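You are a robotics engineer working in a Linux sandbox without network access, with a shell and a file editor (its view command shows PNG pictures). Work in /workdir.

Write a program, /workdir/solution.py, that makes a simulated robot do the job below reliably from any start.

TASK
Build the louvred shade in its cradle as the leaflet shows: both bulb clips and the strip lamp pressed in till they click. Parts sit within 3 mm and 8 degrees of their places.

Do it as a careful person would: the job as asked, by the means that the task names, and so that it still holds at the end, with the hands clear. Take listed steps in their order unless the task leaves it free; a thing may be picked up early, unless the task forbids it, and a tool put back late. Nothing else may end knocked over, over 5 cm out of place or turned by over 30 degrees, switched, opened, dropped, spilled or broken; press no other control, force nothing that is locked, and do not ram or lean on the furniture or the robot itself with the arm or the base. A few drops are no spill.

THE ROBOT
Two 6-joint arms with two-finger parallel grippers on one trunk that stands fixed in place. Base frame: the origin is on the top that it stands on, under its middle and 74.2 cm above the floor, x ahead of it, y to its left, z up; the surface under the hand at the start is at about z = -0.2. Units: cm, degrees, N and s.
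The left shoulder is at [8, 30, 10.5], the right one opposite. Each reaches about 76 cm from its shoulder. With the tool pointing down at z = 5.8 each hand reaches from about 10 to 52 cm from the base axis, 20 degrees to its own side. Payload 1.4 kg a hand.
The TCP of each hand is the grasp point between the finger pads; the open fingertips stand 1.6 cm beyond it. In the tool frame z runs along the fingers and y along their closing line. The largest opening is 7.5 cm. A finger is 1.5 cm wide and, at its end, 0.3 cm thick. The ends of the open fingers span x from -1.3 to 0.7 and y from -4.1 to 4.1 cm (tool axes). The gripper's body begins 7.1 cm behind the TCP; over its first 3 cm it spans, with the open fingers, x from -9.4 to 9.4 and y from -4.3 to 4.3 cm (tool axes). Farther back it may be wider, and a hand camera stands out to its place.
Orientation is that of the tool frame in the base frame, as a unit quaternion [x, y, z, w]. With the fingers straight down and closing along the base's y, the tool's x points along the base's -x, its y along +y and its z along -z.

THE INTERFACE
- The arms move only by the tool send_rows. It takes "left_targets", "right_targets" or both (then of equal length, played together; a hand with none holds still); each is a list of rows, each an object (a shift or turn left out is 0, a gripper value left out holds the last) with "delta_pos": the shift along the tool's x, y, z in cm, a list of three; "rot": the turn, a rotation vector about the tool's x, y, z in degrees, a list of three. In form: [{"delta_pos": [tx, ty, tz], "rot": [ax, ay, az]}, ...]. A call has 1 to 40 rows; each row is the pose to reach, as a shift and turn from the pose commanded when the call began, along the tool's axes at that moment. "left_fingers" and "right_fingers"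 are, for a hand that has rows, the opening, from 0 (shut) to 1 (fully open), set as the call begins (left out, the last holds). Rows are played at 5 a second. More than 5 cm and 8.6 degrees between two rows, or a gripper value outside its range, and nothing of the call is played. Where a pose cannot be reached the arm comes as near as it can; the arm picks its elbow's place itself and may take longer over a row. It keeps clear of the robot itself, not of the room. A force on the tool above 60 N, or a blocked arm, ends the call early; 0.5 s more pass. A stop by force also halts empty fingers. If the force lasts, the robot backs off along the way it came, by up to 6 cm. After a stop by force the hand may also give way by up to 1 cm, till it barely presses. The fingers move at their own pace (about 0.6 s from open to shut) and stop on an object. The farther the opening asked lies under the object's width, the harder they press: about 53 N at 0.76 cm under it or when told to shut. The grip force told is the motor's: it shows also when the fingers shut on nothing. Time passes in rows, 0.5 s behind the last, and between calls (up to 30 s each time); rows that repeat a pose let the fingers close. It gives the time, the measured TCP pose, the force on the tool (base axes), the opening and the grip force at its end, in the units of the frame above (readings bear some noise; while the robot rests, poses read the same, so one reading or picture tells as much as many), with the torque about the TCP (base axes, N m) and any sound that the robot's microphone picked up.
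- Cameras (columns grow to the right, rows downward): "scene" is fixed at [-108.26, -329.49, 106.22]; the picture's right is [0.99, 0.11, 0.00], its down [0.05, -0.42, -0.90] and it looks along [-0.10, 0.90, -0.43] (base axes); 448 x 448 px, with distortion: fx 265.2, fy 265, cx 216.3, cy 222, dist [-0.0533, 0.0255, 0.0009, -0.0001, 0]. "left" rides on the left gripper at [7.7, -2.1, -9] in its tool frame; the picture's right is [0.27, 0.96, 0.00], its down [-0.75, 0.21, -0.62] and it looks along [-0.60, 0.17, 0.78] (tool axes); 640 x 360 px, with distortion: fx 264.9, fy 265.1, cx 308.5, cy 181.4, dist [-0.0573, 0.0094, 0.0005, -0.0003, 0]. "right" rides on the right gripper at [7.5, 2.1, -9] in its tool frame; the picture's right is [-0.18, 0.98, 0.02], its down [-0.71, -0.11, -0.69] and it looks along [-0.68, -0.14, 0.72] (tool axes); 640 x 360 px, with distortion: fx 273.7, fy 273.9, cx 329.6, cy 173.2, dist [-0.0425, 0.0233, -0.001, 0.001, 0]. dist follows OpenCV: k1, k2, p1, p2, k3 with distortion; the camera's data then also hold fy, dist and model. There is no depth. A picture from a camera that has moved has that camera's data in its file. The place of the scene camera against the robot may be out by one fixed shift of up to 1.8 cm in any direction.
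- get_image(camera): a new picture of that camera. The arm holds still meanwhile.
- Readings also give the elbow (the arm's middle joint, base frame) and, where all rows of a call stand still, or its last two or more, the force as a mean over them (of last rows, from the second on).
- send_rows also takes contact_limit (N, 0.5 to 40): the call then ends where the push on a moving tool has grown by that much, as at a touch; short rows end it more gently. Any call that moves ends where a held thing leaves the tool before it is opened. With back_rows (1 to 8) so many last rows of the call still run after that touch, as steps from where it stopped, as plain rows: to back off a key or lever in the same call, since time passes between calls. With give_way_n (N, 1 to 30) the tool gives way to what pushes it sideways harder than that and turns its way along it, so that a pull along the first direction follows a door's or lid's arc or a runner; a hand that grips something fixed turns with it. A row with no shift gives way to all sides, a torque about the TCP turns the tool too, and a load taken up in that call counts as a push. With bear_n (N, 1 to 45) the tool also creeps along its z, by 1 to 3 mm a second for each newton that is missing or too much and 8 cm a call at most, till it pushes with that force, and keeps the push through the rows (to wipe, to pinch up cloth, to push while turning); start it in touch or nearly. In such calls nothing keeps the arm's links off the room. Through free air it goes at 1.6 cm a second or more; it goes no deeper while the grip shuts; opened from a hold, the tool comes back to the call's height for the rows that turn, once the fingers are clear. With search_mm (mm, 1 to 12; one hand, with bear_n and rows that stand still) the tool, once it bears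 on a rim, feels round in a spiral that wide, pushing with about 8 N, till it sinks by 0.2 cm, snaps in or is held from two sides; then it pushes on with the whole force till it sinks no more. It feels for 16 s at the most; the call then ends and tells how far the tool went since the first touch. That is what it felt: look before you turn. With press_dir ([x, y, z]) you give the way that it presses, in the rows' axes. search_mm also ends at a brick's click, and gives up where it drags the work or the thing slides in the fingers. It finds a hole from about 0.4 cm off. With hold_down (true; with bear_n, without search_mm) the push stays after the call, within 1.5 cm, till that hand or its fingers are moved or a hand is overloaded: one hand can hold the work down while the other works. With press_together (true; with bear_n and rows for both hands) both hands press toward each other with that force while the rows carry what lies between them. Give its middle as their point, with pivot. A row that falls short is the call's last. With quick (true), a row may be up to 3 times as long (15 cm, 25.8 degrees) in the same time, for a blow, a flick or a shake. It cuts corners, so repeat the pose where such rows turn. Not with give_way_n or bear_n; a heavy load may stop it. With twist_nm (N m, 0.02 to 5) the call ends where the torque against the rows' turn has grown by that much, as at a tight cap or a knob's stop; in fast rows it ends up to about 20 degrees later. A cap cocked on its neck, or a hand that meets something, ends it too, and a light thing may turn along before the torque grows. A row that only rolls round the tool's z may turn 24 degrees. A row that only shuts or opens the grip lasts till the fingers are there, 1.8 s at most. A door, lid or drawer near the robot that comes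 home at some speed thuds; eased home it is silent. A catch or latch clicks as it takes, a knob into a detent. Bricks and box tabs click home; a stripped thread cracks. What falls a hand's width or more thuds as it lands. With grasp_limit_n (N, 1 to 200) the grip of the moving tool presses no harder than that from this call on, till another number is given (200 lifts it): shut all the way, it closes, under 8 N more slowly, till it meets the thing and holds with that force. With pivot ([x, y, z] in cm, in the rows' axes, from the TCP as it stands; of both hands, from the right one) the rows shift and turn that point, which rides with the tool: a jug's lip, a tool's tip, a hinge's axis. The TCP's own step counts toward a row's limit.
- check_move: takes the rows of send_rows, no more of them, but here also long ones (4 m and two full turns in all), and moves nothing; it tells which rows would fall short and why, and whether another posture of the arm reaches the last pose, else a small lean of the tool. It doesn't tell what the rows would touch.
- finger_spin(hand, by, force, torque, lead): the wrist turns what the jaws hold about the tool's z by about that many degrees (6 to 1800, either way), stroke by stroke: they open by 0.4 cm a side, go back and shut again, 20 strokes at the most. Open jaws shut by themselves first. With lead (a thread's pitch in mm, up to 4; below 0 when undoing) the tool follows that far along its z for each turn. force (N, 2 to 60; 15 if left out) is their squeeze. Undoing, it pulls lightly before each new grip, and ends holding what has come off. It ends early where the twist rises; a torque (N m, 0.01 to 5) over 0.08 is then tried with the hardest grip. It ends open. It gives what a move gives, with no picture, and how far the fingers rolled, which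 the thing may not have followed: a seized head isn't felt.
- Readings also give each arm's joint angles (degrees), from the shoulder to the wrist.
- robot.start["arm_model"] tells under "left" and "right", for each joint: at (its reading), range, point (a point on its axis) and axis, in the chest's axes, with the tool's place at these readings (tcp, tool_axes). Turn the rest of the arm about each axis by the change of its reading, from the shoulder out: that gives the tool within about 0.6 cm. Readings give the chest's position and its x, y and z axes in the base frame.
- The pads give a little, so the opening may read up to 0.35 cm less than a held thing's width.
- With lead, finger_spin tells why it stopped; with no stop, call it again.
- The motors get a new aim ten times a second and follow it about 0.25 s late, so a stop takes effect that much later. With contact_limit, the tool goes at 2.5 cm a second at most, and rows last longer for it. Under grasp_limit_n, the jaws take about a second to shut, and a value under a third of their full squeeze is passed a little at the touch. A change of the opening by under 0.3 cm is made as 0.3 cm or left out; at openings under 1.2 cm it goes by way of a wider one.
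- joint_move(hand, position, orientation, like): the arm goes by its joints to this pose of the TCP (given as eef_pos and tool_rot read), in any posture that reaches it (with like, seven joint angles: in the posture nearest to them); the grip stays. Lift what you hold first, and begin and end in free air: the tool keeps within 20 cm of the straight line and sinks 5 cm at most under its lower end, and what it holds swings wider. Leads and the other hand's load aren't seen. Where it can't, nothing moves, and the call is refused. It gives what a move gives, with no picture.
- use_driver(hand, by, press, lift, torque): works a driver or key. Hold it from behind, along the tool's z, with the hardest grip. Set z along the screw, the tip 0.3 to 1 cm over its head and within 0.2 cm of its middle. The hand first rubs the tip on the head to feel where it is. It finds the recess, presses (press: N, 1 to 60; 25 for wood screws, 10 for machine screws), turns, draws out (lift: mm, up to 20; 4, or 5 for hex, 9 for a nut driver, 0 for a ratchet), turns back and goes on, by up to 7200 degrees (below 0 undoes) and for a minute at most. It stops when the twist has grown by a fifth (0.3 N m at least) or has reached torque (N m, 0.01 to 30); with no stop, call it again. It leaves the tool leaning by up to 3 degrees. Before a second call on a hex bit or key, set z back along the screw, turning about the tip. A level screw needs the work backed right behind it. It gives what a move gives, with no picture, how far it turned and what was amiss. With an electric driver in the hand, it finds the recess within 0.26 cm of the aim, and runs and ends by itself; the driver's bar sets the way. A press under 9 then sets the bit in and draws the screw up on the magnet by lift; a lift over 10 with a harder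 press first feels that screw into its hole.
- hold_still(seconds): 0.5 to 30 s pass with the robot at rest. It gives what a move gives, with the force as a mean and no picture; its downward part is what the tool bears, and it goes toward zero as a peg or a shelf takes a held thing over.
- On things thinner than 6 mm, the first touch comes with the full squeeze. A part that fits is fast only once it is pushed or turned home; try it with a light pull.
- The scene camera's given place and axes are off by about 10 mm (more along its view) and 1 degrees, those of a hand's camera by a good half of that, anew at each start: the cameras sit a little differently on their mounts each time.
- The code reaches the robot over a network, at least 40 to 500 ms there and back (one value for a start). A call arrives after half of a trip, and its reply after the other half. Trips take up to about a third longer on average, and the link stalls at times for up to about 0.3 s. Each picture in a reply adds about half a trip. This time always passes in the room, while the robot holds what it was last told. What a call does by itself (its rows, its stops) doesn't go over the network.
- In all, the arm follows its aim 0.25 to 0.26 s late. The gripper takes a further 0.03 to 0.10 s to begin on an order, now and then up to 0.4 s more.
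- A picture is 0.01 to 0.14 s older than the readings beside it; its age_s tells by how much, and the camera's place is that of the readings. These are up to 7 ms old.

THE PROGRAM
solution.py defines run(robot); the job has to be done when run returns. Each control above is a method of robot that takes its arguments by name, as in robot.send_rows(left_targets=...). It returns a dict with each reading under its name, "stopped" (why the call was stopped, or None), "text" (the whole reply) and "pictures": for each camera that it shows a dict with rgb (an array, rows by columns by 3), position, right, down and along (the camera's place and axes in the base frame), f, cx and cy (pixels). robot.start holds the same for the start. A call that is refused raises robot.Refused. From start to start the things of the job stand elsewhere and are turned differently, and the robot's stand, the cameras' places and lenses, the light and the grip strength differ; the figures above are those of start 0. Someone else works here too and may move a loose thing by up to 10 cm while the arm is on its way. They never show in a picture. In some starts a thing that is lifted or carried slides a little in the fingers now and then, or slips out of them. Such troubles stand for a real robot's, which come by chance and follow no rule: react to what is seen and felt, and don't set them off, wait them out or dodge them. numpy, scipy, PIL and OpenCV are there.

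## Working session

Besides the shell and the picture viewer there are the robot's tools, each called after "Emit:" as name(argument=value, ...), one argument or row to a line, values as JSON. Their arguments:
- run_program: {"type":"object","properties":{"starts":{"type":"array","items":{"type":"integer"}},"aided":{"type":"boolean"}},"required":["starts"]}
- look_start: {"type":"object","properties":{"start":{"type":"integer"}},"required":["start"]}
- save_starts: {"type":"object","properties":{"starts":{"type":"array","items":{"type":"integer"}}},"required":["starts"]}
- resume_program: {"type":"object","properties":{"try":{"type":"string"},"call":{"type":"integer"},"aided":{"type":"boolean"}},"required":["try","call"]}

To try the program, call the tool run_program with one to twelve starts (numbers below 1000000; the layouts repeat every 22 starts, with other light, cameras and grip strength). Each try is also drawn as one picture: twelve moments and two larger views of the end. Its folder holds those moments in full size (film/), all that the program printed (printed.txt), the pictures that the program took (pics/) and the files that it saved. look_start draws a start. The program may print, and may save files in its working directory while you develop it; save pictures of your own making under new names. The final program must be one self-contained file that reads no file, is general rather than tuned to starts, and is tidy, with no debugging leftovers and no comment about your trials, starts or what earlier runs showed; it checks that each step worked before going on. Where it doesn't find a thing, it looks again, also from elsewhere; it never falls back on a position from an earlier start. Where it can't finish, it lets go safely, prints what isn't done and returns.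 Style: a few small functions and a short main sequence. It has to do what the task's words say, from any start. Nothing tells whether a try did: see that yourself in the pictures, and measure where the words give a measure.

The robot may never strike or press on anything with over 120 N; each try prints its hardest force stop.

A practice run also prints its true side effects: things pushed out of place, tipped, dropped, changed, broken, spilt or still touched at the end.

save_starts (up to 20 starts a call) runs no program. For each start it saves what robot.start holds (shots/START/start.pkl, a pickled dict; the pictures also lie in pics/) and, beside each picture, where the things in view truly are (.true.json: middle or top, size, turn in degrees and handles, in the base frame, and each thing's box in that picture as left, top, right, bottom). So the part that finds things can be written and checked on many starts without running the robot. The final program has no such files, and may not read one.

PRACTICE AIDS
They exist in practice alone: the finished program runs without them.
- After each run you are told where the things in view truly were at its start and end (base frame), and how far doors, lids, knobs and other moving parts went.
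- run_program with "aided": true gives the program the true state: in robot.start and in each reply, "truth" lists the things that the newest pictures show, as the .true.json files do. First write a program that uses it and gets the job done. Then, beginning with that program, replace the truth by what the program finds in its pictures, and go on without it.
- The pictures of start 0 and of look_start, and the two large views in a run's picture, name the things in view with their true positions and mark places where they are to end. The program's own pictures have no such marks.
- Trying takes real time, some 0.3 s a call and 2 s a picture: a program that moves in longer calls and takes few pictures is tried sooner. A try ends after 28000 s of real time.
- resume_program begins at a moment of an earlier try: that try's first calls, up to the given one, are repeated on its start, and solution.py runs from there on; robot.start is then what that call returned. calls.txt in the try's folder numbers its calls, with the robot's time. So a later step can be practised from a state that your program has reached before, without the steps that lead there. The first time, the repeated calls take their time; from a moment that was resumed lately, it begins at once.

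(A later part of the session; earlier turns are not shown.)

```bash
cd /workdir && cat src/a_geom.py src/b_shapes.py src/c_parts.py src/d_kin.py
```

```text
"""Builds the louvred lampshade: trough, reflector, two clips, lamp, two cheeks, six louvres.

The arms calibrate themselves from overlapping hand-camera pictures. Solid models of the parts are
fitted to the edges in the pictures, and one filter keeps arms, cameras and parts consistent.
Units: cm, degrees, N.
"""
import collections
import contextlib
import itertools
import re

import cv2
import numpy as np
from scipy.optimize import linear_sum_assignment
from scipy.spatial import ConvexHull
from scipy.spatial.transform import Rotation


class Trouble(Exception):
    """A step did not work."""


# ---------------------------------------------------------------- poses

def pose(p=(0, 0, 0), R=None):
    T = np.eye(4)
    T[:3, 3] = p
    if R is not None:
        T[:3, :3] = R
    return T


def shift(x=0., y=0., z=0.):
    return pose((x, y, z))


def twist(v):
    """The pose made of the shift v[:3] and the rotation vector v[3:]."""
    return pose(v[:3], cv2.Rodrigues(np.radians(v[3:]))[0])


def untwist(T):
    return np.r_[T[:3, 3], Rotation.from_matrix(T[:3, :3]).as_rotvec(degrees=True)]


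def turn(axis, angle):
    i, j = {'x': (1, 2), 'y': (2, 0), 'z': (0, 1)}[axis]
    c, s = np.cos(np.radians(angle)), np.sin(np.radians(angle))
    T = np.eye(4)
    T[i, i], T[i, j], T[j, i], T[j, j] = c, -s, s, c
    return T


def inv(T):
    return pose(-T[:3, :3].T @ T[:3, 3], T[:3, :3].T)


def apply(T, points):
    return points @ T[:3, :3].T + T[:3, 3]


def apply_each(poses, points):
    return points @ poses[:, :3, :3].swapaxes(1, 2) + poses[:, None, :3, 3]


def scaled(T, scale):
    return pose(T[:3, 3] * scale, T[:3, :3])


def norm(v):
    return np.sqrt(np.sum(np.square(v), -1))


def unit(v):
    return v / (norm(v)[..., None] + 1e-12)


def cross(a, b):
    return a[..., [1, 2, 0]] * b[..., [2, 0, 1]] - a[..., [2, 0, 1]] * b[..., [1, 2, 0]]


DOWN = turn('y', 180)


# ---------------------------------------------------------------- solid models

def hull(vertices):
    """Face planes of a convex solid, and its edges as (start, end, normal, normal)."""
    h = ConvexHull(vertices)
    planes = h.equations[np.unique(h.equations.round(4) + 0., axis=0, return_index=True)[1]]
    edges = []
    for i, k in itertools.product(range(len(h.simplices)), range(3)):
        j = h.neighbors[i, k]
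        if i < j and h.equations[i, :3] @ h.equations[j, :3] < 0.995:
            a, b = np.delete(h.simplices[i], k)
            edges.append((h.points[a], h.points[b], h.equations[i, :3], h.equations[j, :3]))
    return planes, edges


def along(a, b, step):
    n = max(1, round(norm(b - a) / step))
    return a + (b - a) * ((np.arange(n) + 0.5) / n)[:, None]


class Shape:
    """A union of convex solids, with points strung along the edges that a camera can see.

    rings are flat outlines on upward faces; plain solids hide and obstruct but show no edges.
    """

    def __init__(self, solids, rings=(), plain=(), step=0.15):
        self.solids = [np.array(s, float) for s in (*solids, *plain)]
        hulls = [hull(s) for s in self.solids]
        self.planes = np.vstack([p for p, _ in hulls]).astype(np.float32)
        self.first = np.cumsum([0] + [len(p) for p, _ in hulls[:-1]])
        self.corners = np.vstack(self.solids)
        self.low, self.high = self.corners.min(0), self.corners.max(0)
        self.middle, self.radius, self.step = (self.low + self.high) / 2, norm(self.high - self.low) / 2, step
        self.bounds, self.axis = box(*zip(self.low, self.high)), np.eye(3)[np.argmax(self.high - self.low)]
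        rows, skin = [np.zeros((0, 12))], [self.corners]
        for i, (_, edges) in enumerate(hulls):
            for a, b, n1, n2 in edges:
                skin.append(along(a, b, max(0.6, norm(b - a) / 35)))
                if i < len(solids):
                    p = along(a, b, step)
                    p = p[np.delete(self.distances(p), i, 1).min(1, initial=1) > 0.02]
                    rows.append(np.c_[p, np.tile(np.r_[unit(b - a), n1, n2], (len(p), 1))])
        for ring in rings:
            tangent = unit(np.roll(ring, 1, 0) - np.roll(ring, -1, 0))
            rows.append(np.c_[ring, tangent, np.tile([0, 0, 1, 0, 0, 0], (len(ring), 1))])
        self.points, self.tangents, self.n1, self.n2 = np.split(np.vstack(rows), 4, 1)
        self.sharp = np.sum(self.n1 * self.n2, 1) < 0.6
        skin = np.vstack(skin)
        self.skin = skin[np.unique(np.round(skin / 0.4), axis=0, return_index=True)[1]]

    def heights(self, points):
        return points.astype(np.float32) @ self.planes[:, :3].T + self.planes[:, 3]

    def distances(self, points):
        """How far each point lies outside each solid (negative: inside)."""
        return np.maximum.reduceat(self.heights(points), self.first, axis=1)

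    def clearance(self, points, reach):
        near = points[np.all((points > self.low - reach) & (points < self.high + reach), 1)]
        return min(reach, self.distances(near).min()) if len(near) else reach

    def beyond(self, clouds):
        """For each cloud of points, a distance that it keeps at the least."""
        return np.maximum.reduceat(self.heights(clouds).min(1), self.first, axis=1).min(1)

    def hides(self, eye, points, margin):
        """Which of the points lie behind the shape, grown by margin, as seen from eye."""
        ends = (np.array([self.low - 0.2, self.high + 0.2]) - eye)[:, None] / (points - eye + 1e-9)
        hit = np.maximum(ends.min(0).max(1), 0) < np.minimum(ends.max(0).min(1), 1)
        if hit.any():
            a, b = self.heights(eye[None]) - margin, self.heights(points[hit]) - margin
            t = a / (a - b + np.float32(1e-12))
            enter = np.maximum.reduceat(np.where(a >= b, t, 0), self.first, axis=1)
            leave = np.minimum.reduceat(np.where(a < b, t, 1), self.first, axis=1)
            hit[hit] = (enter < leave).any(1)
        return hit

    def facing(self, eye):
        """Indices of the edge points on outlines and on sharp edges turned towards eye."""
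        f1, f2 = (np.sum((eye - self.points) * n, 1) > 0 for n in (self.n1, self.n2))
        return np.nonzero((f1 != f2) | (f1 & self.sharp))[0]


def apart(a, poses, b, reach):
    """Distances, up to reach, of shape a at each of the poses from shape b."""
    gaps, middles = np.full(len(poses), float(reach)), apply_each(poses, a.middle[None])[:, 0]
    near = np.nonzero(norm(middles - np.clip(middles, b.low, b.high)) < 1.1 * a.radius + reach)[0]
    if len(near):
        for i in near[b.beyond(apply_each(poses[near], a.bounds)) < reach]:
            gaps[i] = min(b.clearance(apply(poses[i], a.skin), reach),
                          a.clearance(apply(np.linalg.inv(poses[i]), b.skin), reach))
    return gaps


def box(xs, ys, zs):
    return np.array(list(itertools.product(xs, ys, zs)), float)


def slab(xs, outline):
    """An outline in the y-z plane, extruded along x."""
    return np.array([(x, y, z) for x in xs for y, z in outline], float)


def circle(x, y, z, r, n=12):
    a = np.arange(n) * 2 * np.pi / n
    return np.c_[x + r * np.cos(a), y + r * np.sin(a), np.full(n, z)]


def rod(*sections):
    """A round solid along x, from (x, radius) pairs."""
    return np.vstack([circle(0, 0, x, r, 20)[:, ::-1] for x, r in sections])


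def mirrored(axes, *solids):
    signs = itertools.product(*[(1, -1) if a in axes else (1,) for a in 'xyz'])
    return [s * sign for sign in signs for s in solids]


def lying(shape, T):
    """The shape turned by T, with its middle over the origin and its lowest point on the table."""
    return shift(*-apply(T, shape.middle)[:2], -apply(T, shape.corners)[:, 2].min()) @ T


# ---------------------------------------------------------------- the kit at scale 1, and the robot's body

PIN_X, CHEEK_X, LOUVRE_XS = 11.0, 13.11, (-8, -4.8, -1.6, 1.6, 4.8, 8)
RIM, SLOT_FLOOR, PIN_TOP = 5.58, 4.37, 1.52


def trough_shape():
    arc = [(np.sin(a), np.cos(a)) for a in np.radians(np.arange(0, 91, 18))]
    bend = [slab((-14, 14), [(1.85 + r * s, 2.35 - r * c) for s, c in pair for r in (2.35, 2.05)])
            for pair in zip(arc, arc[1:])]
    wall = (3.9, 4.2)
    teeth = [box(xs, wall, (SLOT_FLOOR, RIM))
             for xs in ((-1.435, 1.435), (1.765, 4.635), (4.965, 7.835), (8.165, 12.645), (13.575, 14))]
    pin = np.vstack([circle(PIN_X, 0, z, r) for z, r in ((0.3, 0.29), (1.2, 0.29), (PIN_TOP, 0.17))])
    return Shape([box((-14, 14), (-1.85, 1.85), (0, 0.3)), *mirrored('xy', *teeth[1:]), *mirrored('x', pin),
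                  *mirrored('y', *bend, box((-14, 14), wall, (2.35, SLOT_FLOOR)), teeth[0])])


def cradle_shape():
    post = slab((7.42, 9.59), [(4.31, 1.03), (5.59, 1.03), (5.59, 4.47), (4.59, 4.47), (4.31, 3.93)])
    stop = slab((-2.38, 2.38), [(14.12, 1.03), (15.2, 1.03), (15.2, 3.07), (14.4, 3.07), (14.12, 2.52)])
    return Shape([box((-15.2, 15.2), (-5.59, 5.59), (0, 1.03)), *mirrored('xy', post),
                  *mirrored('x', stop[:, [1, 0, 2]])],
                 [circle(x, y, 1.03, 0.315) for x in (-12.52, 0, 12.52) for y in (-4.6, 4.6)])


def plate(thickness, *halves):
    """An upright plate made of the given half outlines and their mirror images."""
    return Shape([np.vstack(mirrored('y', slab((-thickness / 2, thickness / 2), half))) for half in halves])


def finger_shape(direction):
    cuts = [box(xs, ys, [z]) * [1, direction, 1] for z, xs, ys in (
        (1.35, (-0.58, 0.59), (-0.05, 0.28)), (-1.27, (-2.98, 0.6), (0.09, 0.75)),
        (-4.95, (-6.35, 0.6), (0.3, 2.29)), (-5, (-8.8, 0.6), (0.4, 2.3)), (-7.1, (-9.2, 0.6), (0.4, 2.5)))]
    return Shape([np.vstack(cuts[:2]), np.vstack(cuts[1:3])], plain=[np.vstack(cuts[2:])])


def pinches(point, axis, width, depth, tilts, cost=0):
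    """Grips that close along an axis of a part, with the fingertips reaching depth beyond the point."""
    upright = {'x': turn('z', 90), 'y': np.eye(4), 'z': turn('z', 90) @ turn('x', 90)}[axis]
    return [Grip(pose(point) @ upright @ turn('y', 180 + tilt) @ turn('z', flip) @ shift(z=depth - FINGER_TIP),
                 width, cost + (abs(tilt) if len(tilts) < 12 else 0) / 3) for tilt in tilts for flip in (0, 180)]


Grip = collections.namedtuple('Grip', 'pose width cost')


class Kind:
    """A sort of thing: its shape and colour, how it may lie, how it is gripped, and turns that leave it the same."""

    def __init__(self, name, shape, warmth=(), lightness=(0, 9), rests=(), grips=(), rolls=(0,)):
        self.name, self.shape, self.warmth, self.lightness, self.grips = name, shape, warmth, lightness, grips
        self.rests = [lying(shape, T) for T in (np.eye(4), *rests)]
        self.twins = [turn('z', yaw) @ turn('x', roll) for yaw in (0, 180) for roll in rolls]


FINGER_TIP = 1.4
LEANING, ALL_ROUND = range(-40, 41, 10), range(-180, 180, 10)
NEUTRAL, WARM = (-0.09, 0.1), (0.05, 1)

TROUGH = Kind('trough', trough_shape(), WARM,
              grips=[g for y in (-4.05, 4.05) for g in pinches((0, y, RIM - 1), 'y', 0.3, 1.4, LEANING)])
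REFLECTOR = Kind('reflector', Shape(
    [box((-12.4, 12.4), (-1.6, 1.6), (0, 0.1)),
     *mirrored('y', slab((-9.5, 9.5), [(1.6, 0), (2.49, 1.26), (2.39, 1.32), (1.53, 0.1)]))],
    mirrored('x', circle(PIN_X, 0, 0.1, 0.35))), NEUTRAL, (1.2, 9),
    grips=[g._replace(cost=g.cost + 3 * abs(x * np.sign(g.pose[0, 0]) - 6))
           for x in (-6, 0, 6) for g in pinches((x, 0, 1.26), 'y', 4.98, 0.5, LEANING)])
CLIP = Kind('clip', Shape(
    [box((-0.88, 0.88), (-1.38, 1.38), (0, 1.32)), *mirrored('y', box((-0.88, 0.88), (0.7, 1.38), (1.32, 2.87)))],
    step=0.1), NEUTRAL, (0.1, 2.2), [turn('y', 90), turn('x', 90), turn('x', 180)],
    pinches((0, 0, 1.6), 'y', 2.76, 0.45, ALL_ROUND, 5) + pinches((0, 0, 1.6), 'y', 2.76, 0.7, (-10, 0, 10))
    + pinches((0, 0, 0.8), 'x', 1.76, 0.45, ALL_ROUND, 25)
    + [g for y in (-0.9, 0.9) for g in pinches((0, y, 1.43), 'z', 2.87, 0.45, ALL_ROUND, 30)])
LAMP = Kind('lamp', Shape([rod((-9.8, 0.8), (-9.43, 1.25), (9.43, 1.25), (9.8, 0.8)),
                           *mirrored('x', rod((9.8, 0.6), (11.57, 0.6)))]), NEUTRAL, (1.2, 9),
            [turn('y', 4), turn('y', 8)],
            [Grip(turn('x', roll) @ g.pose, g.width, g.cost + abs(roll) / 8) for roll in LEANING
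             for x in (-3.5, 0, 3.5) for g in pinches((x, 0, 0), 'y', 2.5, 0.85 - abs(roll) / 90, LEANING, 7 * abs(x))],
            range(-50, 51, 10))
LAMP.rests.append(shift(z=2.2))
CHEEK = Kind('cheek', plate(0.78, [(4.68, 4.02), (4.68, 5.92), (4.05, 6.55)],
                            [(1.87, 0), (2.82, 0.25), (3.52, 0.95), (3.77, 1.9), (3.77, 4.02)]), WARM,
             grips=pinches((0, 0, 5.55), 'x', 0.78, 1.1, LEANING))
LOUVRE = Kind('louvre', plate(0.2, [(4.68, 0.42), (4.68, 2.58), (4.4, 2.86)], [(3.63, 0), (3.83, 0.42)]), WARM,
              grips=pinches((0, 0, 1.9), 'x', 0.2, 1, LEANING))
CRADLE = Kind('cradle', cradle_shape(), WARM)
RACK = Kind('rack', Shape([box((-12, 12), (-4, 4), (0, 0.4)), *mirrored('y', box((-12, 12), (2.5, 3.5), (0.4, 1.6)))]))
RACK_SLOTS = {CHEEK: (-10.5, 10.5), LOUVRE: (-7.5, -4.5, -1.5, 1.5, 4.5, 7.5)}
FULL_RACK = Kind('rack', Shape(RACK.shape.solids + [solid + [x, 0, 0.41] for kind, xs in RACK_SLOTS.items()
                                                    for x in xs for solid in kind.shape.solids]), WARM)
PACKET = Kind('packet', Shape([box((-5, 5), (-2.4, 2.4), (0, 2.8))]), (-1, -0.13), rests=[turn('x', 90), turn('y', 90)])
# Things to keep off: the row of easels before the back wall, a side wall, the mast with the arms' feet, a parked arm.
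EASEL = Kind('easel', Shape([], plain=[box((-90, 90), (19, 60), (0, 90))] + [
    slab(xs, [(0.3, 0), (19, 26), (60, 0)]) for xs in ((-90, -44), (-23.5, 23.5), (44, 90))]))
WALL = Kind('wall', Shape([], plain=[box((0, 40), (-90, 90), (0, 90))]))
FEET = Kind('feet', Shape([], plain=[box((-9, 5.5), (-7, 7), (0, 10)), box((-9, 4.5), (-5.5, 5.5), (9, 70)),
                                     *mirrored('y', box((2, 10.5), (19, 41), (0, 1)), box((0, 12), (24, 36), (1, 16)))]))
IDLE_ARM = Shape([], plain=[box((-16, 28), (-7.5, 7.5), (0, 45))])
HAND = {1: finger_shape(1), -1: finger_shape(-1),
        0: Shape([], plain=[box((-9.4, 0.6), (-5, 5), (-8.8, -6.3)), box((-8.5, -1.5), (-3, 3), (-20, -8.8))])}
WRIST_MOTOR = Shape([], plain=[box((-9.7, 3.5), (-3.5, 3.5), (-3.5, 10.8))])
CAMERA = Shape([], plain=[box((-1.4, 1.4), (-1.4, 1.4), (-2.4, 0.6))])


# ---------------------------------------------------------------- kinematics

UPPER_ARM, FOREARM, WRIST, CRANK = 26.4, 25.224, 7.4, 13.76
TOOL = np.array([4.4, 0, 16.63])
LINKS = [((0, 0, 0), 'z', 0), ((2, 0, 0), 'y', 0), ((0, 0, UPPER_ARM), 'y', -CRANK),
         ((0, 0, FOREARM), 'y', CRANK), ((0, 0, WRIST), 'x', 0), ((0, 0, 0), 'z', 0)]
MASSES = np.array([0, 1.4, 1.0, 0.45, 0.4, 0.7])
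MASS_CENTRES = np.array([0, 13, 12, 6, 1, 7.])
LOWEST = np.array([-148, -88, 24, -88, -88, -118.])
HIGHEST = np.array([148, 118, 175, 88, 88, 118.])
LEANS = np.radians([0, 1, 2, 3, 4, 6, 8, 11, 15, 30])
STIFFNESS = np.radians([80, 80, 80, 10, 10, 10])    # N m per degree


class Chain:
    """The joints of one arm, with the same sense of turning for both arms."""

    def __init__(self, side):
        self.side = side
        self.sign = 1 if side == 'right' else -1
        self.base = np.array([6, -30 * self.sign, 10.5])

    def links(self, q):
        frames, T = [], pose(self.base)
        for (offset, axis, bias), angle in zip(LINKS, q):
            step = turn(axis, angle + bias)
            step[:3, 3] = offset
            T = T @ step
            frames.append(T)
        return np.array(frames)

    def tool(self, q):
        return self.links(q)[-1] @ pose(TOOL)

    def screws(self, q, about=np.zeros(3)):
        """Per joint, the shift of the point `about` and the turn that one degree gives (6 x 6)."""
        frames = self.links(q)
        axes = frames[range(6), :3, ['xyz'.index(axis) for _, axis, _ in LINKS]]
        return np.c_[np.radians(cross(axes, about - frames[:, :3, 3])), axes].T

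    def weight(self, q):
        """The torque of the arm's own weight on each joint (N m)."""
        frames = self.links(q)
        force = np.outer(MASSES, [0, 0, -9.81])
        centre = frames[:, :3, 3] + frames[:, :3, 2] * MASS_CENTRES[:, None]
        wrench = np.cumsum(np.c_[np.degrees(force), cross(centre, force)][::-1], 0)[::-1]
        return np.sum(wrench * self.screws(q).T, 1) / 100

    def solve(self, T, error):
        """Joint angles for tool poses (... x 4 x 4), and by how much the tool has to lean outwards to get there."""
        R, tip = T[..., :3, :3], T[..., :3, 3] - self.base
        wrist = tip - R @ TOOL
        heading = np.arctan2(wrist[..., 1:2], wrist[..., :1])
        c, s = np.cos(heading), np.sin(heading)
        ahead, aside = c * R[..., 0, :] + s * R[..., 1, :], c * R[..., 1, :] - s * R[..., 0, :]
        pitch = np.arctan2(ahead[..., 2:], R[..., 2, 2:]) % (2 * np.pi)
        tip, wrist = (p[..., 2:] + 1j * (c * p[..., :1] + s * p[..., 1:2] - 2) for p in (tip, wrist))
        reach = tip + (wrist - WRIST * np.exp(1j * pitch) - tip) * np.exp(-1j * LEANS)
        elbow = np.arccos(np.clip((abs(reach) ** 2 - UPPER_ARM ** 2 - FOREARM ** 2) / (2 * UPPER_ARM * FOREARM), -1, 1))
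        shoulder = np.angle(reach / (UPPER_ARM + FOREARM * np.exp(1j * elbow)))
        q = [heading, shoulder, elbow, pitch - LEANS - shoulder - elbow, -np.arcsin(np.clip(aside[..., 2:], -1, 1)),
             np.arctan2(aside[..., :1], aside[..., 1:2])]
        q = np.degrees(np.stack(np.broadcast_arrays(*q), -1)) + [0, 0, CRANK, -CRANK, 0, 0]
        first = np.argmax((q[..., 2] > LOWEST[2] + error[2]) & (q[..., 3] < HIGHEST[3] + error[3]) | (LEANS > 0.5), -1)
        return np.take_along_axis(q, first[..., None, None], -2)[..., 0, :], np.degrees(LEANS[first])

    def read(self, reply):
        """Joint angles from a reply, sharpened by its finer reading of the tool's position."""
        j = reply[self.side + '_joint angles']
        q = np.array([self.sign * j[0], j[1], j[3], j[4], self.sign * (j[5] - 90), self.sign * j[6]])
        p = self.tool(q)[:3, 3]
        J = np.radians(self.screws(q, p)[:3])
        return q + J.T @ np.linalg.solve(J @ J.T + 0.03 * np.eye(3), reply[self.side + '_eef_pos'] - p)
```

```bash
cd /workdir && cat src/e_view.py src/f_world.py
```

```text
# ---------------------------------------------------------------- pictures

OPPONENT = np.float32([[0.33, 0.34, 0.33], [0.9, -0.9, 0], [0.35, 0.35, -0.7]])


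def sample(image, uv):
    uv = uv.astype(np.float32)
    out = cv2.remap(image, uv.reshape(len(uv), -1, 2), None, cv2.INTER_LINEAR)
    return out.reshape(uv.shape[:-1] + image.shape[2:])


class View:
    """One picture of a hand camera, with the state of both arms when it was taken."""

    def __init__(self, side, picture, postures, white=1):
        self.side, self.postures = side, postures
        self.rgb = np.asarray(picture['rgb'], np.uint8)
        self.grey = white * np.percentile(self.rgb[::4, ::4].mean(2), 50)
        brightest = cv2.dilate(cv2.blur(self.rgb, (3, 3)), np.ones((11, 11))).mean(2)
        self.light = np.float32(np.clip(2.5 * brightest / np.mean(self.grey) - 0.5, 0.05, 1))    # low in deep shadow
        self.focal = np.array([picture['f'], picture.get('fy', picture['f'])])
        self.centre = np.array([picture['cx'], picture['cy']])
        self.lens = np.array(picture.get('dist', [0] * 5), float)
        self.size = np.array(self.rgb.shape[1::-1])
        self.wobble, self.edges = np.zeros(12), None
        colour = cv2.GaussianBlur(cv2.transform(self.rgb.astype(np.float32), 32 * OPPONENT), (0, 0), 0.7)
        self.colour = colour.astype(np.int16)
        self.grain = np.percentile(norm(cv2.Sobel(colour, -1, 1, 0, scale=1 / 8)[::3, ::3]), 40) + 5

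    def pixels(self, points):
        """Where points, given in the camera's axes, show in the picture."""
        xy = np.clip(points[..., :2] / np.maximum(points[..., 2:], 0.01), -1.8, 1.8)
        k1, k2, p1, p2, _ = self.lens
        r2 = np.minimum(np.sum(xy * xy, -1, keepdims=True), 3)
        bend = 1 + k1 * r2 + k2 * r2 * r2 + 2 * (xy @ [p2, p1])[..., None]
        return (xy * bend + r2 * [p2, p1]) * self.focal + self.centre

    def shows(self, points):
        uv = self.pixels(points)
        return (points[..., 2] > 2) & np.all((uv > 3) & (uv < self.size - 4), -1)

    def rays(self, uv):
        xy = cv2.undistortPoints(((uv - self.centre) / self.focal)[:, None], np.eye(3), self.lens)
        return unit(np.c_[xy[:, 0], np.ones(len(uv))])

    def edges_near(self, uv, normal, reach):
        """Offsets (px) and clearness (0 to 1) of the picture's edges along each point's normal."""
        tangent = normal[:, ::-1] * [1, -1]
        steps = np.arange(-reach - 2, reach + 3)
        grid = (uv[:, None, None] + steps[:, None, None] * normal[:, None, None]
                + np.array([-1.5, 0, 1.5])[:, None] * tangent[:, None, None])
        before, on, after = np.moveaxis(sample(self.colour, grid).astype(np.float32), 2, 0)
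        profile = before + on + after
        across, lengthwise = norm(profile[:, 2:] - profile[:, :-2]) / 6, norm(after - before)[:, 2:-2] / 3
        left, mid, right = across[:, :-2], across[:, 1:-1], across[:, 2:]
        strength = np.maximum(mid - 1.3 * lengthwise, 0) * ((mid > left) & (mid >= right))
        offset = steps[2:-2] + np.clip(0.5 * (right - left) / (2 * mid - left - right + 1e-6), -0.5, 0.5)
        clear = strength ** 2 / (strength ** 2 + (3 * self.grain) ** 2)
        best = np.argsort(-clear, 1)[:, :2 + reach // 2]
        return np.take_along_axis(offset, best, 1), np.take_along_axis(clear, best, 1)


# ---------------------------------------------------------------- the estimate of arms and things

SIDES = ('left', 'right')
# Errors of an arm: joint offsets, sag per N m, gear play, shift of its base, camera mount, finger gap.
OFFSET, SAG, PLAY, BASE, MOUNT, GAP = (slice(*s) for s in ((0, 6), (6, 12), (12, 18), (18, 21), (21, 27), (27, 28)))
ARM_MEAN = np.r_[[0] * 6, [0.04] * 3, [0.25] * 3, [0.13] * 6, [0] * 9, -0.12]
ARM_SPREAD = np.r_[[1.5] * 3, [3] * 3, [0.03] * 3, [0.15] * 3, [0.08] * 6, [0.2] * 3, 0.5, 0.5, 1, [0.5] * 3, 0.03]
WOBBLE = np.tile([0.04, 0.04, 0.04, 0.08, 0.08, 0.08], 2)    # joint error of a single picture
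FINE, COARSE = (4, 2, 1.2), (12, 7, 4, 2, 1.2)    # how far (px) an edge may be off, in each round of a fit


def spin_matrix(T):
    """How shifts and turns (degrees) along the axes of T move a body, about the origin (6 x 6)."""
    R = T[:3, :3]
    return np.block([[R, np.radians(cross(T[:3, 3], R.T).T)], [np.zeros((3, 3)), np.radians(R)]])


class Body:
    """A thing whose pose is kept relative to its parent: another body, a hand's side, or None."""

    def __init__(self, kind, index):
        self.kind, self.shape, self.index = kind, kind and kind.shape, index
        self.parent = self.home = self.size = None


class Jaw:
    """A finger, or with no direction the body of the gripper."""

    def __init__(self, side, direction, shape):
        self.side, self.direction, self.shape, self.size = side, direction, shape, 1


class World:
    """Mean and covariance of the arms' errors, the kit's scale and the poses of the bodies.

    Poses are in the table's frame, on which the robot's stand sits a little high or askew.
    """

    def __init__(self):
        self.chains = {side: Chain(side) for side in SIDES}
        self.mounts, self.postures, self.known, self.bodies = {}, {}, {}, []
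        self.x = np.r_[1, ARM_MEAN, ARM_MEAN]
        self.P = np.diag(np.r_[0.05, ARM_SPREAD, ARM_SPREAD] ** 2)
        self.errors = {side: 1 + len(ARM_MEAN) * i + np.arange(len(ARM_MEAN)) for i, side in enumerate(SIDES)}
        self.jaws = {side: [Jaw(side, d, shape) for d, shape in HAND.items()] for side in SIDES}
        self.stand = self.add(None)
        self.put(self.stand, None, shift(z=0.4), [0.001, 0.001, 0.6, 0.5, 0.5, 0.001])

    def add(self, kind):
        self.bodies.append(Body(kind, len(self.x) + np.arange(6)))
        self.x = np.pad(self.x, (0, 6))
        self.P = np.pad(self.P, (0, 6))
        self.P[-6:, -6:] = np.eye(6)
        self.known = {}
        return self.bodies[-1]

    def put(self, body, parent, T, spread, frame=None):
        """Takes the body to be at T, riding on parent, give or take spread."""
        body.parent, body.home = parent, inv(self.pose(parent)) @ T
        self.x[body.index], self.known = 0, {}
        self.P[body.index, :] = self.P[:, body.index] = 0
        self.loosen(body, spread, frame)

    def move(self, body, T):
        body.home, self.known = body.home @ T, {}

    def loosen(self, body, spread, frame=None):
        """Adds doubt about a body's pose: shifts and turns along the frame, by default a level one at its middle."""
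        frame = pose(self.middle(body)) if frame is None else frame
        root = np.linalg.solve(spin_matrix(self.pose(body)), spin_matrix(frame)) * spread
        self.P[np.ix_(body.index, body.index)] += root @ root.T

    def ground(self, body):
        """Corrects the whole estimate by the knowledge that the body stands on the table."""
        i = body.index[2]
        gain = self.P[i] / (self.P[i, i] + 0.01 ** 2)
        self.x, self.known = self.x - gain * self.pose(body)[2, 3], {}
        self.P = self.P - np.outer(gain, self.P[i])

    def middle(self, body):
        return apply(self.pose(body), body.shape.middle * self.size(body) if body.shape else np.zeros(3))

    def save(self):
        return self.x.copy(), self.P.copy(), [(b.parent, b.home, b.size) for b in self.bodies]

    def restore(self, saved):
        self.x, self.P, self.known = saved[0].copy(), saved[1].copy(), {}
        for body, state in zip(self.bodies, saved[2]):
            body.parent, body.home, body.size = state

    def note(self, postures):
        self.postures, self.known = postures, {}

    @property
    def scale(self):
        return self.x[0]

    def size(self, thing):
        return thing.size or self.scale

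    def sized_pose(self, thing):
        return self.pose(thing) * np.r_[[self.size(thing)] * 3, 1]

    def located(self):
        return [b for b in self.bodies if b.shape and b.home is not None]

    def solids(self):
        return self.located() + sum(self.jaws.values(), [])

    def misreading(self, side, load):
        """True joint angles minus their readings."""
        e = self.x[self.errors[side]]
        return e[OFFSET] + e[SAG] * load + e[PLAY] * np.tanh(load / 0.2)

    def base(self, side):
        return self.pose(self.stand) @ pose(self.x[self.errors[side][BASE]])

    def mount(self, side):
        return self.mounts[side] @ twist(self.x[self.errors[side][MOUNT]])

    def pose(self, thing, view=None):
        """Pose of a body, a jaw, a side's tool or a view's camera: now, or when the view was taken."""
        return self.linearised(thing, view)[0]

    def linearised(self, thing, view):
        """Pose of a thing, and its motion per unit of the state and of the view's wobble."""
        if (thing, view) not in self.known:
            self.known[thing, view] = self.derive(thing, view)
        T, J = self.known[thing, view]
        return T, J.copy()

    def derive(self, thing, view):
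        postures = view.postures if view else self.postures
        if thing is None:
            return np.eye(4), np.zeros((6, len(self.x) + 12))
        if isinstance(thing, Body):
            T, J = self.linearised(thing.parent, view)
            T = T @ thing.home @ pose(self.x[thing.index[:3]])
            J[:, thing.index] = spin_matrix(T)
            return T @ twist(self.x[thing.index] * [0, 0, 0, 1, 1, 1]), J
        if isinstance(thing, View):
            T, J = self.linearised(thing.side, thing)
            T = T @ self.mount(thing.side)
            J[:, self.errors[thing.side][MOUNT]] = spin_matrix(T)
            return T, J
        if isinstance(thing, Jaw):
            T, J = self.linearised(thing.side, view)
            i = self.errors[thing.side][GAP][0]
            J[:3, i] = T[:3, 1] * thing.direction / 2
            return T @ shift(y=thing.direction * (postures[thing.side][2] + self.x[i]) / 2), J
        (q, load, _), index, own = postures[thing], self.errors[thing], 6 * SIDES.index(thing) + np.arange(6)
        q = q + self.misreading(thing, load) + (view.wobble[own] if view else 0)
        base, J = self.base(thing), self.linearised(self.stand, None)[1]
        S = spin_matrix(base) @ self.chains[thing].screws(q)
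        J[:, index[OFFSET]] = J[:, len(self.x) + own] = S
        J[:, index[SAG]], J[:, index[PLAY]], J[:3, index[BASE]] = S * load, S * np.tanh(load / 0.2), base[:3, :3]
        return base @ self.chains[thing].tool(q), J

    def in_sight(self, view, points, own=None, solids=None):
        """Which of the points are in the picture and not hidden."""
        C = self.pose(view)
        seen = view.shows(apply(inv(C), points))
        for thing in self.solids() if solids is None else solids:
            if seen.any():
                back, size = inv(self.pose(thing, view)), self.size(thing)
                margin = 0.06 if isinstance(thing, Jaw) and thing is not own else -0.02
                seen[seen] = ~thing.shape.hides(apply(back, C[:3, 3]) / size, apply(back, points[seen]) / size, margin)
        return seen

    def adjust(self, views, measure, blurs):
        """Moves the estimate to agree with the views. measure(blur) gives the evidence for one round."""
        n, prior, certainty = len(self.x), self.x.copy(), np.linalg.inv(self.P)
        columns = {v: np.r_[:n, n + 12 * i:n + 12 * i + 12] for i, v in enumerate(views)}
        for blur in blurs:
            evidence = measure(blur)
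            for fade in (1, 0.8, 0.6):
                H = np.diag(np.r_[np.zeros(n), np.tile(WOBBLE ** -2, len(views))])
                H[:n, :n] = certainty
                g = H @ np.concatenate([prior - self.x] + [-v.wobble for v in views])
                for item in evidence:
                    rows, misses, motions = item.equations(self, blur * fade)
                    A = np.zeros((rows.shape[1], len(H)))
                    for view, motion in motions:
                        A[:, columns[view]] += motion
                    used = np.nonzero(A.any(0))[0]
                    A = A[:, used]
                    H[np.ix_(used, used)] += A.T @ (rows.T @ rows) @ A
                    g[used] += A.T @ (rows.T @ misses)
                step = np.linalg.solve(H, g)
                self.x, self.known = self.x + step[:n], {}
                for view in views:
                    view.wobble = view.wobble + step[columns[view][n:]]
        self.P = np.linalg.inv(H)[:n, :n]

    def fit(self, views, things, blurs=FINE):
        def measure(blur):
            outlines = [Outline(self, v, t, int(2.5 * blur) + 1) for v in views for t in things]
            return [o for o in outlines if len(o.points) > 5]
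        self.adjust(views, measure, blurs)

    def adopt(self, view):
        """Makes the joint errors found in a fresh view those of the arm."""
        own, index = 6 * SIDES.index(view.side) + np.arange(6), self.errors[view.side][OFFSET]
        self.x[index] += view.wobble[own]
        self.P[index, index] += WOBBLE[own] ** 2
        view.wobble, self.known = np.zeros(12), {}

    def support(self, views, thing, ends=False):
        """How well the pictures bear out the thing's edges, or those of its ends (0 by chance, 1 at best)."""
        outlines = [Outline(self, view, thing, 6) for view in views]
        weights = np.concatenate([o.light * (o.crosswise | (not ends)) for o in outlines])
        return np.concatenate([o.marks() for o in outlines]) @ weights / (weights.sum() + 10)


class Outline:
    """Evidence: the visible edge points of a thing in one view, and the picture's edges near them."""

    def __init__(self, world, view, thing, reach):
        self.view, self.thing = view, thing
        shape, size = thing.shape, world.size(thing)
        T = world.pose(thing, view)
        M = inv(world.pose(view)) @ T
        i = shape.facing(inv(M)[:3, 3] / size)
        uv = view.pixels(apply(M, shape.points[i] * size))
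        run = view.pixels(apply(M, (shape.points[i] + shape.tangents[i] * shape.step) * size)) - uv
        keep = np.diff(np.cumsum(np.minimum(norm(run) / 3, 1)).astype(int), prepend=0) > 0
        keep[keep] = world.in_sight(view, apply(T, shape.points[i[keep]] * size), thing)
        self.points, self.uv, self.normal = shape.points[i[keep]], uv[keep], unit(run[keep])[:, ::-1] * [1, -1]
        self.crosswise = abs(shape.tangents[i[keep]] @ shape.axis) < 0.7
        self.offset, self.clear, self.light = np.zeros((0, 1)), np.zeros((0, 1)), np.zeros(0)
        if keep.any():
            self.offset, self.clear = view.edges_near(self.uv, self.normal, reach)
            self.light = sample(view.light, self.uv)

    def marks(self):
        hit = np.max(self.clear * np.exp(-0.5 * self.offset ** 2), 1)
        return hit - 0.2 * (self.clear.sum(1) - hit)

    def equations(self, world, blur):
        (C, camera_motion), (T, motion) = world.linearised(self.view, None), world.linearised(self.thing, self.view)
        arm = self.points @ T[:3, :3].T
        points = arm * world.size(self.thing) + T[:3, 3]
        local = apply(inv(C), points)
        miss = self.offset - np.sum((self.view.pixels(local) - self.uv) * self.normal, 1)[:, None]
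        odds = self.clear * np.exp(-0.5 * (miss / blur) ** 2)
        total = odds.sum(1) + 1e-9
        trust = total / (total + 0.25)
        weight = np.sqrt(trust / (1.5 + trust.sum() / 100)) / max(0.6 * blur, 0.6)
        slope = self.normal * self.view.focal / local[:, 2:]
        slope = np.c_[slope, -np.sum(slope * local[:, :2], 1) / local[:, 2]] @ C[:3, :3].T
        rows = np.c_[slope, cross(points, slope), np.sum(slope * arm, 1)]
        growth = np.eye(1, motion.shape[1]) * (self.thing.size is None)
        return (rows * weight[:, None], np.sum(odds * miss, 1) / total * weight,
                [(self.view, np.vstack([motion - camera_motion, growth]))])


class Overlap:
    """Evidence: rays of two views that point at the same spots, and so have to meet."""

    def __init__(self, views, rays):
        self.views, self.rays = views, rays

    def equations(self, world, blur):
        (A, motion_a), (B, motion_b) = (world.linearised(v, None) for v in self.views)
        a, b, t = self.rays[0] @ A[:3, :3].T, self.rays[1] @ B[:3, :3].T, A[:3, 3] - B[:3, 3]
        per_pixel = np.hypot(norm(cross(a, t)), norm(cross(b, t))) / self.views[0].focal[0]
        n = cross(a, b)
        miss = n @ t / per_pixel
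        n -= np.outer(n @ t, t) / (t @ t)
        weight = 1 / (1 + (miss / blur) ** 2) / max(blur, 0.6)
        rows = np.c_[n, cross(a, cross(b, t)) + cross(A[:3, 3], n)] * (weight / per_pixel)[:, None]
        return rows, -miss * weight, list(zip(self.views, (motion_a, -motion_b)))
```

```bash
cd /workdir && cat src/g_arm.py src/h_calib.py
```

```text
# ---------------------------------------------------------------- driving the soft joints

# Why joints trail their aims: the friction and the bias of each (degrees), friction per unit of torque,
# the share of the arm's weight that the motors misjudge, and the load in the hand (N).
LAG_MEAN = np.r_[0.4, 0.25, 0.3, 0.7, 0.68, 0.8, [0] * 6, 0.195, -0.045, 0]
LAG_SPREAD = np.r_[[0.12] * 6, [0.1] * 6, 0.04, 0.03, 0]
LAG_DRIFT = np.r_[[0.01] * 6, [0.025] * 6, 0, 0, 0]
FULL_GAP = 7.5
PARK = (-10, -25, 120, 78, 0, 0)


def approach(T, distance=4.):
    """The tool pose, above and behind T, from which the hand looks at a grip and goes in."""
    return shift(z=distance / 2) @ T @ shift(z=-distance / 2)


def rigid(position, axes):
    return pose(position, Rotation.from_matrix(np.transpose(axes)).as_matrix())


class Arm:
    """Moves one arm through true joint angles, aiming ahead by what friction, load and misreading take."""

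    def __init__(self, robot, world, side):
        self.robot, self.world, self.side, self.chain = robot, world, side, world.chains[side]
        self.aim = self.chain.read(robot.start)
        self.lag, self.lag_doubt = LAG_MEAN.copy(), np.diag(LAG_SPREAD ** 2)
        self.white, self.clicks, self.other, self.model, self.rest = 1, 0, None, None, self.mirror(PARK)
        self.snags, self.barred = [], []    # tool poses where things went wrong, and aims that the robot declined
        self.take_in(robot.start)
        picture = robot.start['pictures'][side]
        camera = rigid(picture['position'], [picture[axis] for axis in ('right', 'down', 'along')])
        world.mounts[side] = inv(self.chain.tool(self.aim)) @ camera

    def take_in(self, reply):
        self.reply, self.reading, self.gap = reply, self.chain.read(reply), reply[self.side + '_finger_gap']
        if reply.get('stopped'):
            self.aim = self.reading
        self.squeeze = reply[self.side + '_grip_force']
        self.torque = self.chain.weight(self.reading) - STIFFNESS * (self.aim - self.reading)
        self.clicks += len(re.findall('snap|click', ' '.join(re.findall('heard:.*', reply['text']))))
        self.world.note({**self.world.postures, self.side: (self.reading, self.torque, self.gap)})

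    @property
    def q(self):
        return self.reading + self.world.misreading(self.side, self.torque)

    @property
    def tool(self):
        return self.world.pose(self.side)

    @property
    def held(self):
        return next((body for body in self.world.bodies if body.parent == self.side), None)

    def mirror(self, q):
        """The right arm's joint angles q, for this arm."""
        return np.array(q, float) * [self.chain.sign, 1, 1, 1, self.chain.sign, self.chain.sign]

    def solve(self, T):
        """Joint angles for tool poses, and the degrees that they keep off the limits; below 0 where the tool leans."""
        error = self.world.misreading(self.side, 0)
        q, lean = self.chain.solve(inv(self.world.base(self.side)) @ T, error)
        room = np.minimum(q - error - LOWEST, HIGHEST + error - q).min(-1)
        barred = np.any([room < -1] + [abs(q - error - aim).max(-1) < 7 for aim in self.barred], 0)
        return q, np.where(barred, -99, np.where(lean > 0, -lean, np.maximum(room, 0)))

    def trailing(self, q, way, push=0):
        """How far each joint (rows) trails its aim per unit of each cause, when it slides in the sense `way`."""
        weight = self.chain.weight(q)
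        lever = np.degrees(self.chain.screws(q, self.chain.tool(q)[:3, 3])[2]) / 100
        torques = np.c_[way * abs(weight + (push - self.lag[-1]) * lever), weight, lever]
        return np.c_[np.diag(way), np.eye(6), torques / STIFFNESS[:, None]]

    def aim_for(self, q, way, push=0):
        """What to command so that the joints slide to q in the sense `way`, bearing down with push (N)."""
        causes = self.trailing(q, way, push)
        lead = causes @ self.lag - causes[:, -1] * push
        aim = q - self.world.misreading(self.side, STIFFNESS * (causes[:, -2] - lead)) + lead
        return np.clip(aim, LOWEST - 1.5, HIGHEST + 1.5)

    def learn(self, way):
        causes = self.trailing(self.q, way)
        miss = self.aim - self.reading - causes @ self.lag
        noise = np.where(abs(way) == 1, 0.12 ** 2 + miss ** 2 / 4, 1e6)
        gain = np.linalg.solve(causes @ self.lag_doubt @ causes.T + np.diag(noise), causes @ self.lag_doubt).T
        self.lag = self.lag + gain @ miss
        self.lag_doubt = self.lag_doubt - gain @ causes @ self.lag_doubt + np.diag(LAG_DRIFT ** 2)

    def expect_load(self, newtons):
        self.lag[-1], self.lag_doubt[-1], self.lag_doubt[:, -1] = newtons, 0, 0
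        self.lag_doubt[-1, -1] = newtons

    def follow(self, path, push=0, gap=None, free=True):
        """Passes through the joint angles of path, eases to a halt and bears down with push."""
        path, way, aims = [self.q, *path], np.zeros(6), []
        while abs(path[-1] - path[-2]).max() > 1.5:
            step = path[-1] - path[-2]
            path.insert(-1, path[-1] - step * min(0.35, 7 / abs(step).max()))
        for last, q in zip(path, path[1:]):
            way = np.clip(way + (q - last) / 0.06, -1, 1)
            aims += [self.aim_for(at, way) for at in ([q] if aims else [last, q])]
        self.play(aims + [self.aim_for(q, way, push)] * 2, gap)
        if free:
            self.learn(way)

    def glide(self, *poses, **how):
        """Moves the tool along straight lines through the poses, slowing down towards each."""
        line = [self.tool]
        for T in poses:
            start, move = line[-1], untwist(inv(line[-1]) @ T)
            shares = np.sin(np.linspace(0, np.pi / 2, int(norm(move[:3]) + norm(move[3:]) / 5) + 3)[1:])
            line += [start @ twist(move * share) for share in shares]
        path, room = self.solve(np.array(line[1:]))
        if room[-1] < -20:
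            raise Trouble('the place is out of reach')
        self.follow(path, **how)

    def nudge(self, step):
        """Turns some joints a little and slackens them again. Friction keeps the others exactly where they are."""
        way = np.sign(step)
        slack = self.aim_for(self.q, way) - self.aim_for(self.q, 0 * way) - 0.1 * way
        self.play([self.aim + slack + share * step for share in (0, 0.5, 0.8, 1, 1, 1)] + [self.aim + step])

    def relax(self):
        self.follow([self.q], free=False)

    def grip(self, gap):
        self.play([self.aim] * 4, gap)

    def release(self, by):
        """Opens the fingers by that much and draws them back. Where they spread against walls, they ease off first."""
        self.expect_load(0)
        wide = min(self.gap + by, FULL_GAP - 0.1)
        for _ in range(4):
            with contextlib.suppress(Trouble):
                self.relax()
                self.grip(wide)
                if self.gap < wide - 0.12:
                    self.grip(self.gap - 0.3)
            if self.squeeze < 1:
                break
            with contextlib.suppress(Trouble):
                self.glide(shift(z=0.25) @ self.tool, free=False)
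        self.back_off()

    def back_off(self):
        away = approach(self.tool)
        for _ in range(3):
            with contextlib.suppress(Trouble):
                return self.glide(away, free=False)

    def play(self, aims, gap=None):
        """Sends the aims as rows. It is trouble if the robot stops the call."""
        steps = [self.aim]
        for aim in aims:
            count = int(np.abs(aim - steps[-1]).max() / 7) + 1
            while not self.fits_rows(np.linspace(steps[-1], aim, count + 1)):
                count += 1 + count // 4
            steps += list(np.linspace(steps[-1], aim, count + 1)[1:])
        fingers = {} if gap is None else {self.side + '_fingers': float(np.clip(gap / FULL_GAP, 0, 1))}
        for i in range(1, len(steps), 40):
            back = inv(self.chain.tool(self.aim))
            moves = [untwist(back @ self.chain.tool(q)).tolist() for q in steps[i:i + 40]]
            rows = [{'delta_pos': move[:3], 'rot': move[3:]} for move in moves]
            reply = self.robot.send_rows(**{self.side + '_targets': rows}, **fingers)
            self.aim = steps[i:i + 40][-1]
            self.take_in(reply)
            if reply['stopped']:
                self.other.take_in(reply)
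                raise Trouble(reply['stopped'])
            if 'out of reach' in reply['text']:
                self.settle()
                if abs(self.aim - steps[-1]).max() > 3:
                    self.barred.append(steps[-1])
                    raise Trouble('the arm fell short')

    def fits_rows(self, aims):
        poses = [self.chain.tool(q) for q in aims]
        moves = [inv(a) @ b for a, b in zip(poses, poses[1:])]
        return all(norm(T[:3, 3]) < 4.5 and np.trace(T) > 2 + 2 * np.cos(np.radians(8.2)) for T in moves)

    def settle(self):
        """Rows are relative to the last command, so this gives the arm a known one: where it stands.

        Too close to the robot's body that is refused, and the hand has to move up and away first.
        """
        for ahead in range(4):
            self.aim = np.clip(self.reading, LOWEST, HIGHEST)
            T = self.chain.tool(self.aim)
            with contextlib.suppress(self.robot.Refused):
                return self.take_in(self.robot.joint_move(
                    hand=self.side, position=T[:3, 3].tolist(), like=self.reply[self.side + '_joint angles'],
                    orientation=Rotation.from_matrix(T[:3, :3]).as_quat().tolist()))
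            rows = [{'delta_pos': ([ahead, 0, 2.5] @ T[:3, :3]).tolist()}] * 3
            self.take_in(self.robot.send_rows(**{self.side + '_targets': rows}))

    def look(self):
        picture = self.robot.get_image(camera=self.side)['pictures'][self.side]
        return View(self.side, picture, self.world.postures, self.white)


# ---------------------------------------------------------------- calibration from overlapping pictures

SLOPE = np.array([0, 1, -0.73])    # across the leaflet


def beside_hand(world, view, margin):
    """Mask of the pixels that stay margin pixels clear of the camera's own hand."""
    w, h = view.size // 8
    uv = np.mgrid[:h, :w][::-1].reshape(2, -1).T * 8 + 3.5
    points = apply(world.pose(view), 30 * view.rays(np.clip(uv, 6, view.size - 7)))
    seen = world.in_sight(view, points, solids=world.jaws[view.side]).reshape(h, w).astype(np.uint8)
    return cv2.erode(cv2.resize(seen, tuple(view.size)), np.ones((2 * margin + 1,) * 2))


def features(world, view):
    grey = np.uint8(255 * (cv2.cvtColor(view.rgb, cv2.COLOR_RGB2GRAY) / 255) ** 0.6)
    sift = cv2.SIFT_create(800, contrastThreshold=0.012, edgeThreshold=8, enable_precise_upscale=True)
    keys, looks = sift.detectAndCompute(grey, beside_hand(world, view, 12))
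    if len(keys) < 10:
        return None
    return view.rays(np.array([k.pt for k in keys])), np.sqrt(looks / looks.sum(1, keepdims=True))


def match(world, views, found):
    """The overlap of two views, if enough of their features agree."""
    (a, looks_a), (b, looks_b) = found
    A, B = (world.pose(v) for v in views)
    baseline = A[:3, 3] - B[:3, 3]
    skew = cross(a @ A[:3, :3].T, baseline).astype(np.float32) @ (B[:3, :3] @ b.T).astype(np.float32)
    alike = (looks_a @ looks_b.T) * (abs(skew) < 2 + 0.15 * norm(baseline))
    i, j = np.arange(len(a)), alike.argmax(1)
    best, mutual = alike[i, j], alike.argmax(0)[j] == i
    alike[i, j] = 0
    good = mutual & (best > 0.85) & (1 - best < 0.62 * (1 - alike.max(1))) & (norm(a - b[j]) > 0.04)
    a, b = a[good], b[j[good]]
    if len(a) < 12:
        return None
    agree = cv2.findEssentialMat(a[:, :2] / a[:, 2:], b[:, :2] / b[:, 2:], np.eye(3), cv2.USAC_MAGSAC, 0.99, 0.004)[1]
    if agree is not None and agree.sum() >= max(11, 0.4 * len(a)):
        return Overlap(views, [rays[agree.ravel() > 0] for rays in (a, b)])


def calibrate(world, arms, views):
    """Finds the errors of arms and cameras. Returns the overlaps of the views."""
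    found = {v: f for v in views if (f := features(world, v))}
    overlaps = [o for pair in itertools.combinations(found, 2) if (o := match(world, pair, [found[v] for v in pair]))]
    world.adjust(views, lambda blur: overlaps, (30, 10, 3, 1))
    for arm in arms:
        own = [v for v in views if v.side == arm.side]
        world.fit(own[1:7:2], world.jaws[arm.side][:2], (8, 4, 2, 1.2))
        grey = np.median([np.median(v.rgb[beside_hand(world, v, 0) == 0], 0) for v in own], 0)
        arm.white = grey / grey.mean()
        for view in own:
            view.grey = view.grey * arm.white
    return overlaps


def meeting_points(world, overlap):
    A, B = (world.pose(v) for v in overlap.views)
    a, b, baseline = overlap.rays[0] @ A[:3, :3].T, overlap.rays[1] @ B[:3, :3].T, B[:3, 3] - A[:3, 3]
    n = cross(a, b)
    distance = np.sum(cross(baseline, b) * n, 1) / norm(n) ** 2
    return (A[:3, 3] + a * distance[:, None])[(abs(unit(n) @ baseline) < 0.2) & (norm(n) > 0.15) & (distance > 0)]


def easel_pose(world, overlaps, yaws=range(-180, 1), near=None):
    """The middle of the foot of the leaflet: of the steep slope with the most features, the part near a place."""
    points = np.vstack([meeting_points(world, overlap) for overlap in overlaps])
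    points, near, votes = points[points[:, 2] > 2], np.median(points, 0) if near is None else near, []
    for yaw in yaws:
        feet = np.sort(apply(turn('z', -yaw), points) @ SLOPE)
        count = np.searchsorted(feet, feet + 0.3) - np.searchsorted(feet, feet - 0.3)
        votes.append((count.max(), yaw, feet[count.argmax()]))
    _, yaw, foot = max(votes)
    points, near = (apply(turn('z', -yaw), p) for p in (points, near))
    xs = points[(abs(points @ SLOPE - foot) < 0.6) & (abs(points[:, 0] - near[0]) < 32), 0]
    return turn('z', yaw) @ shift(np.percentile([*xs, near[0]], [3, 97]).mean(), foot)
```

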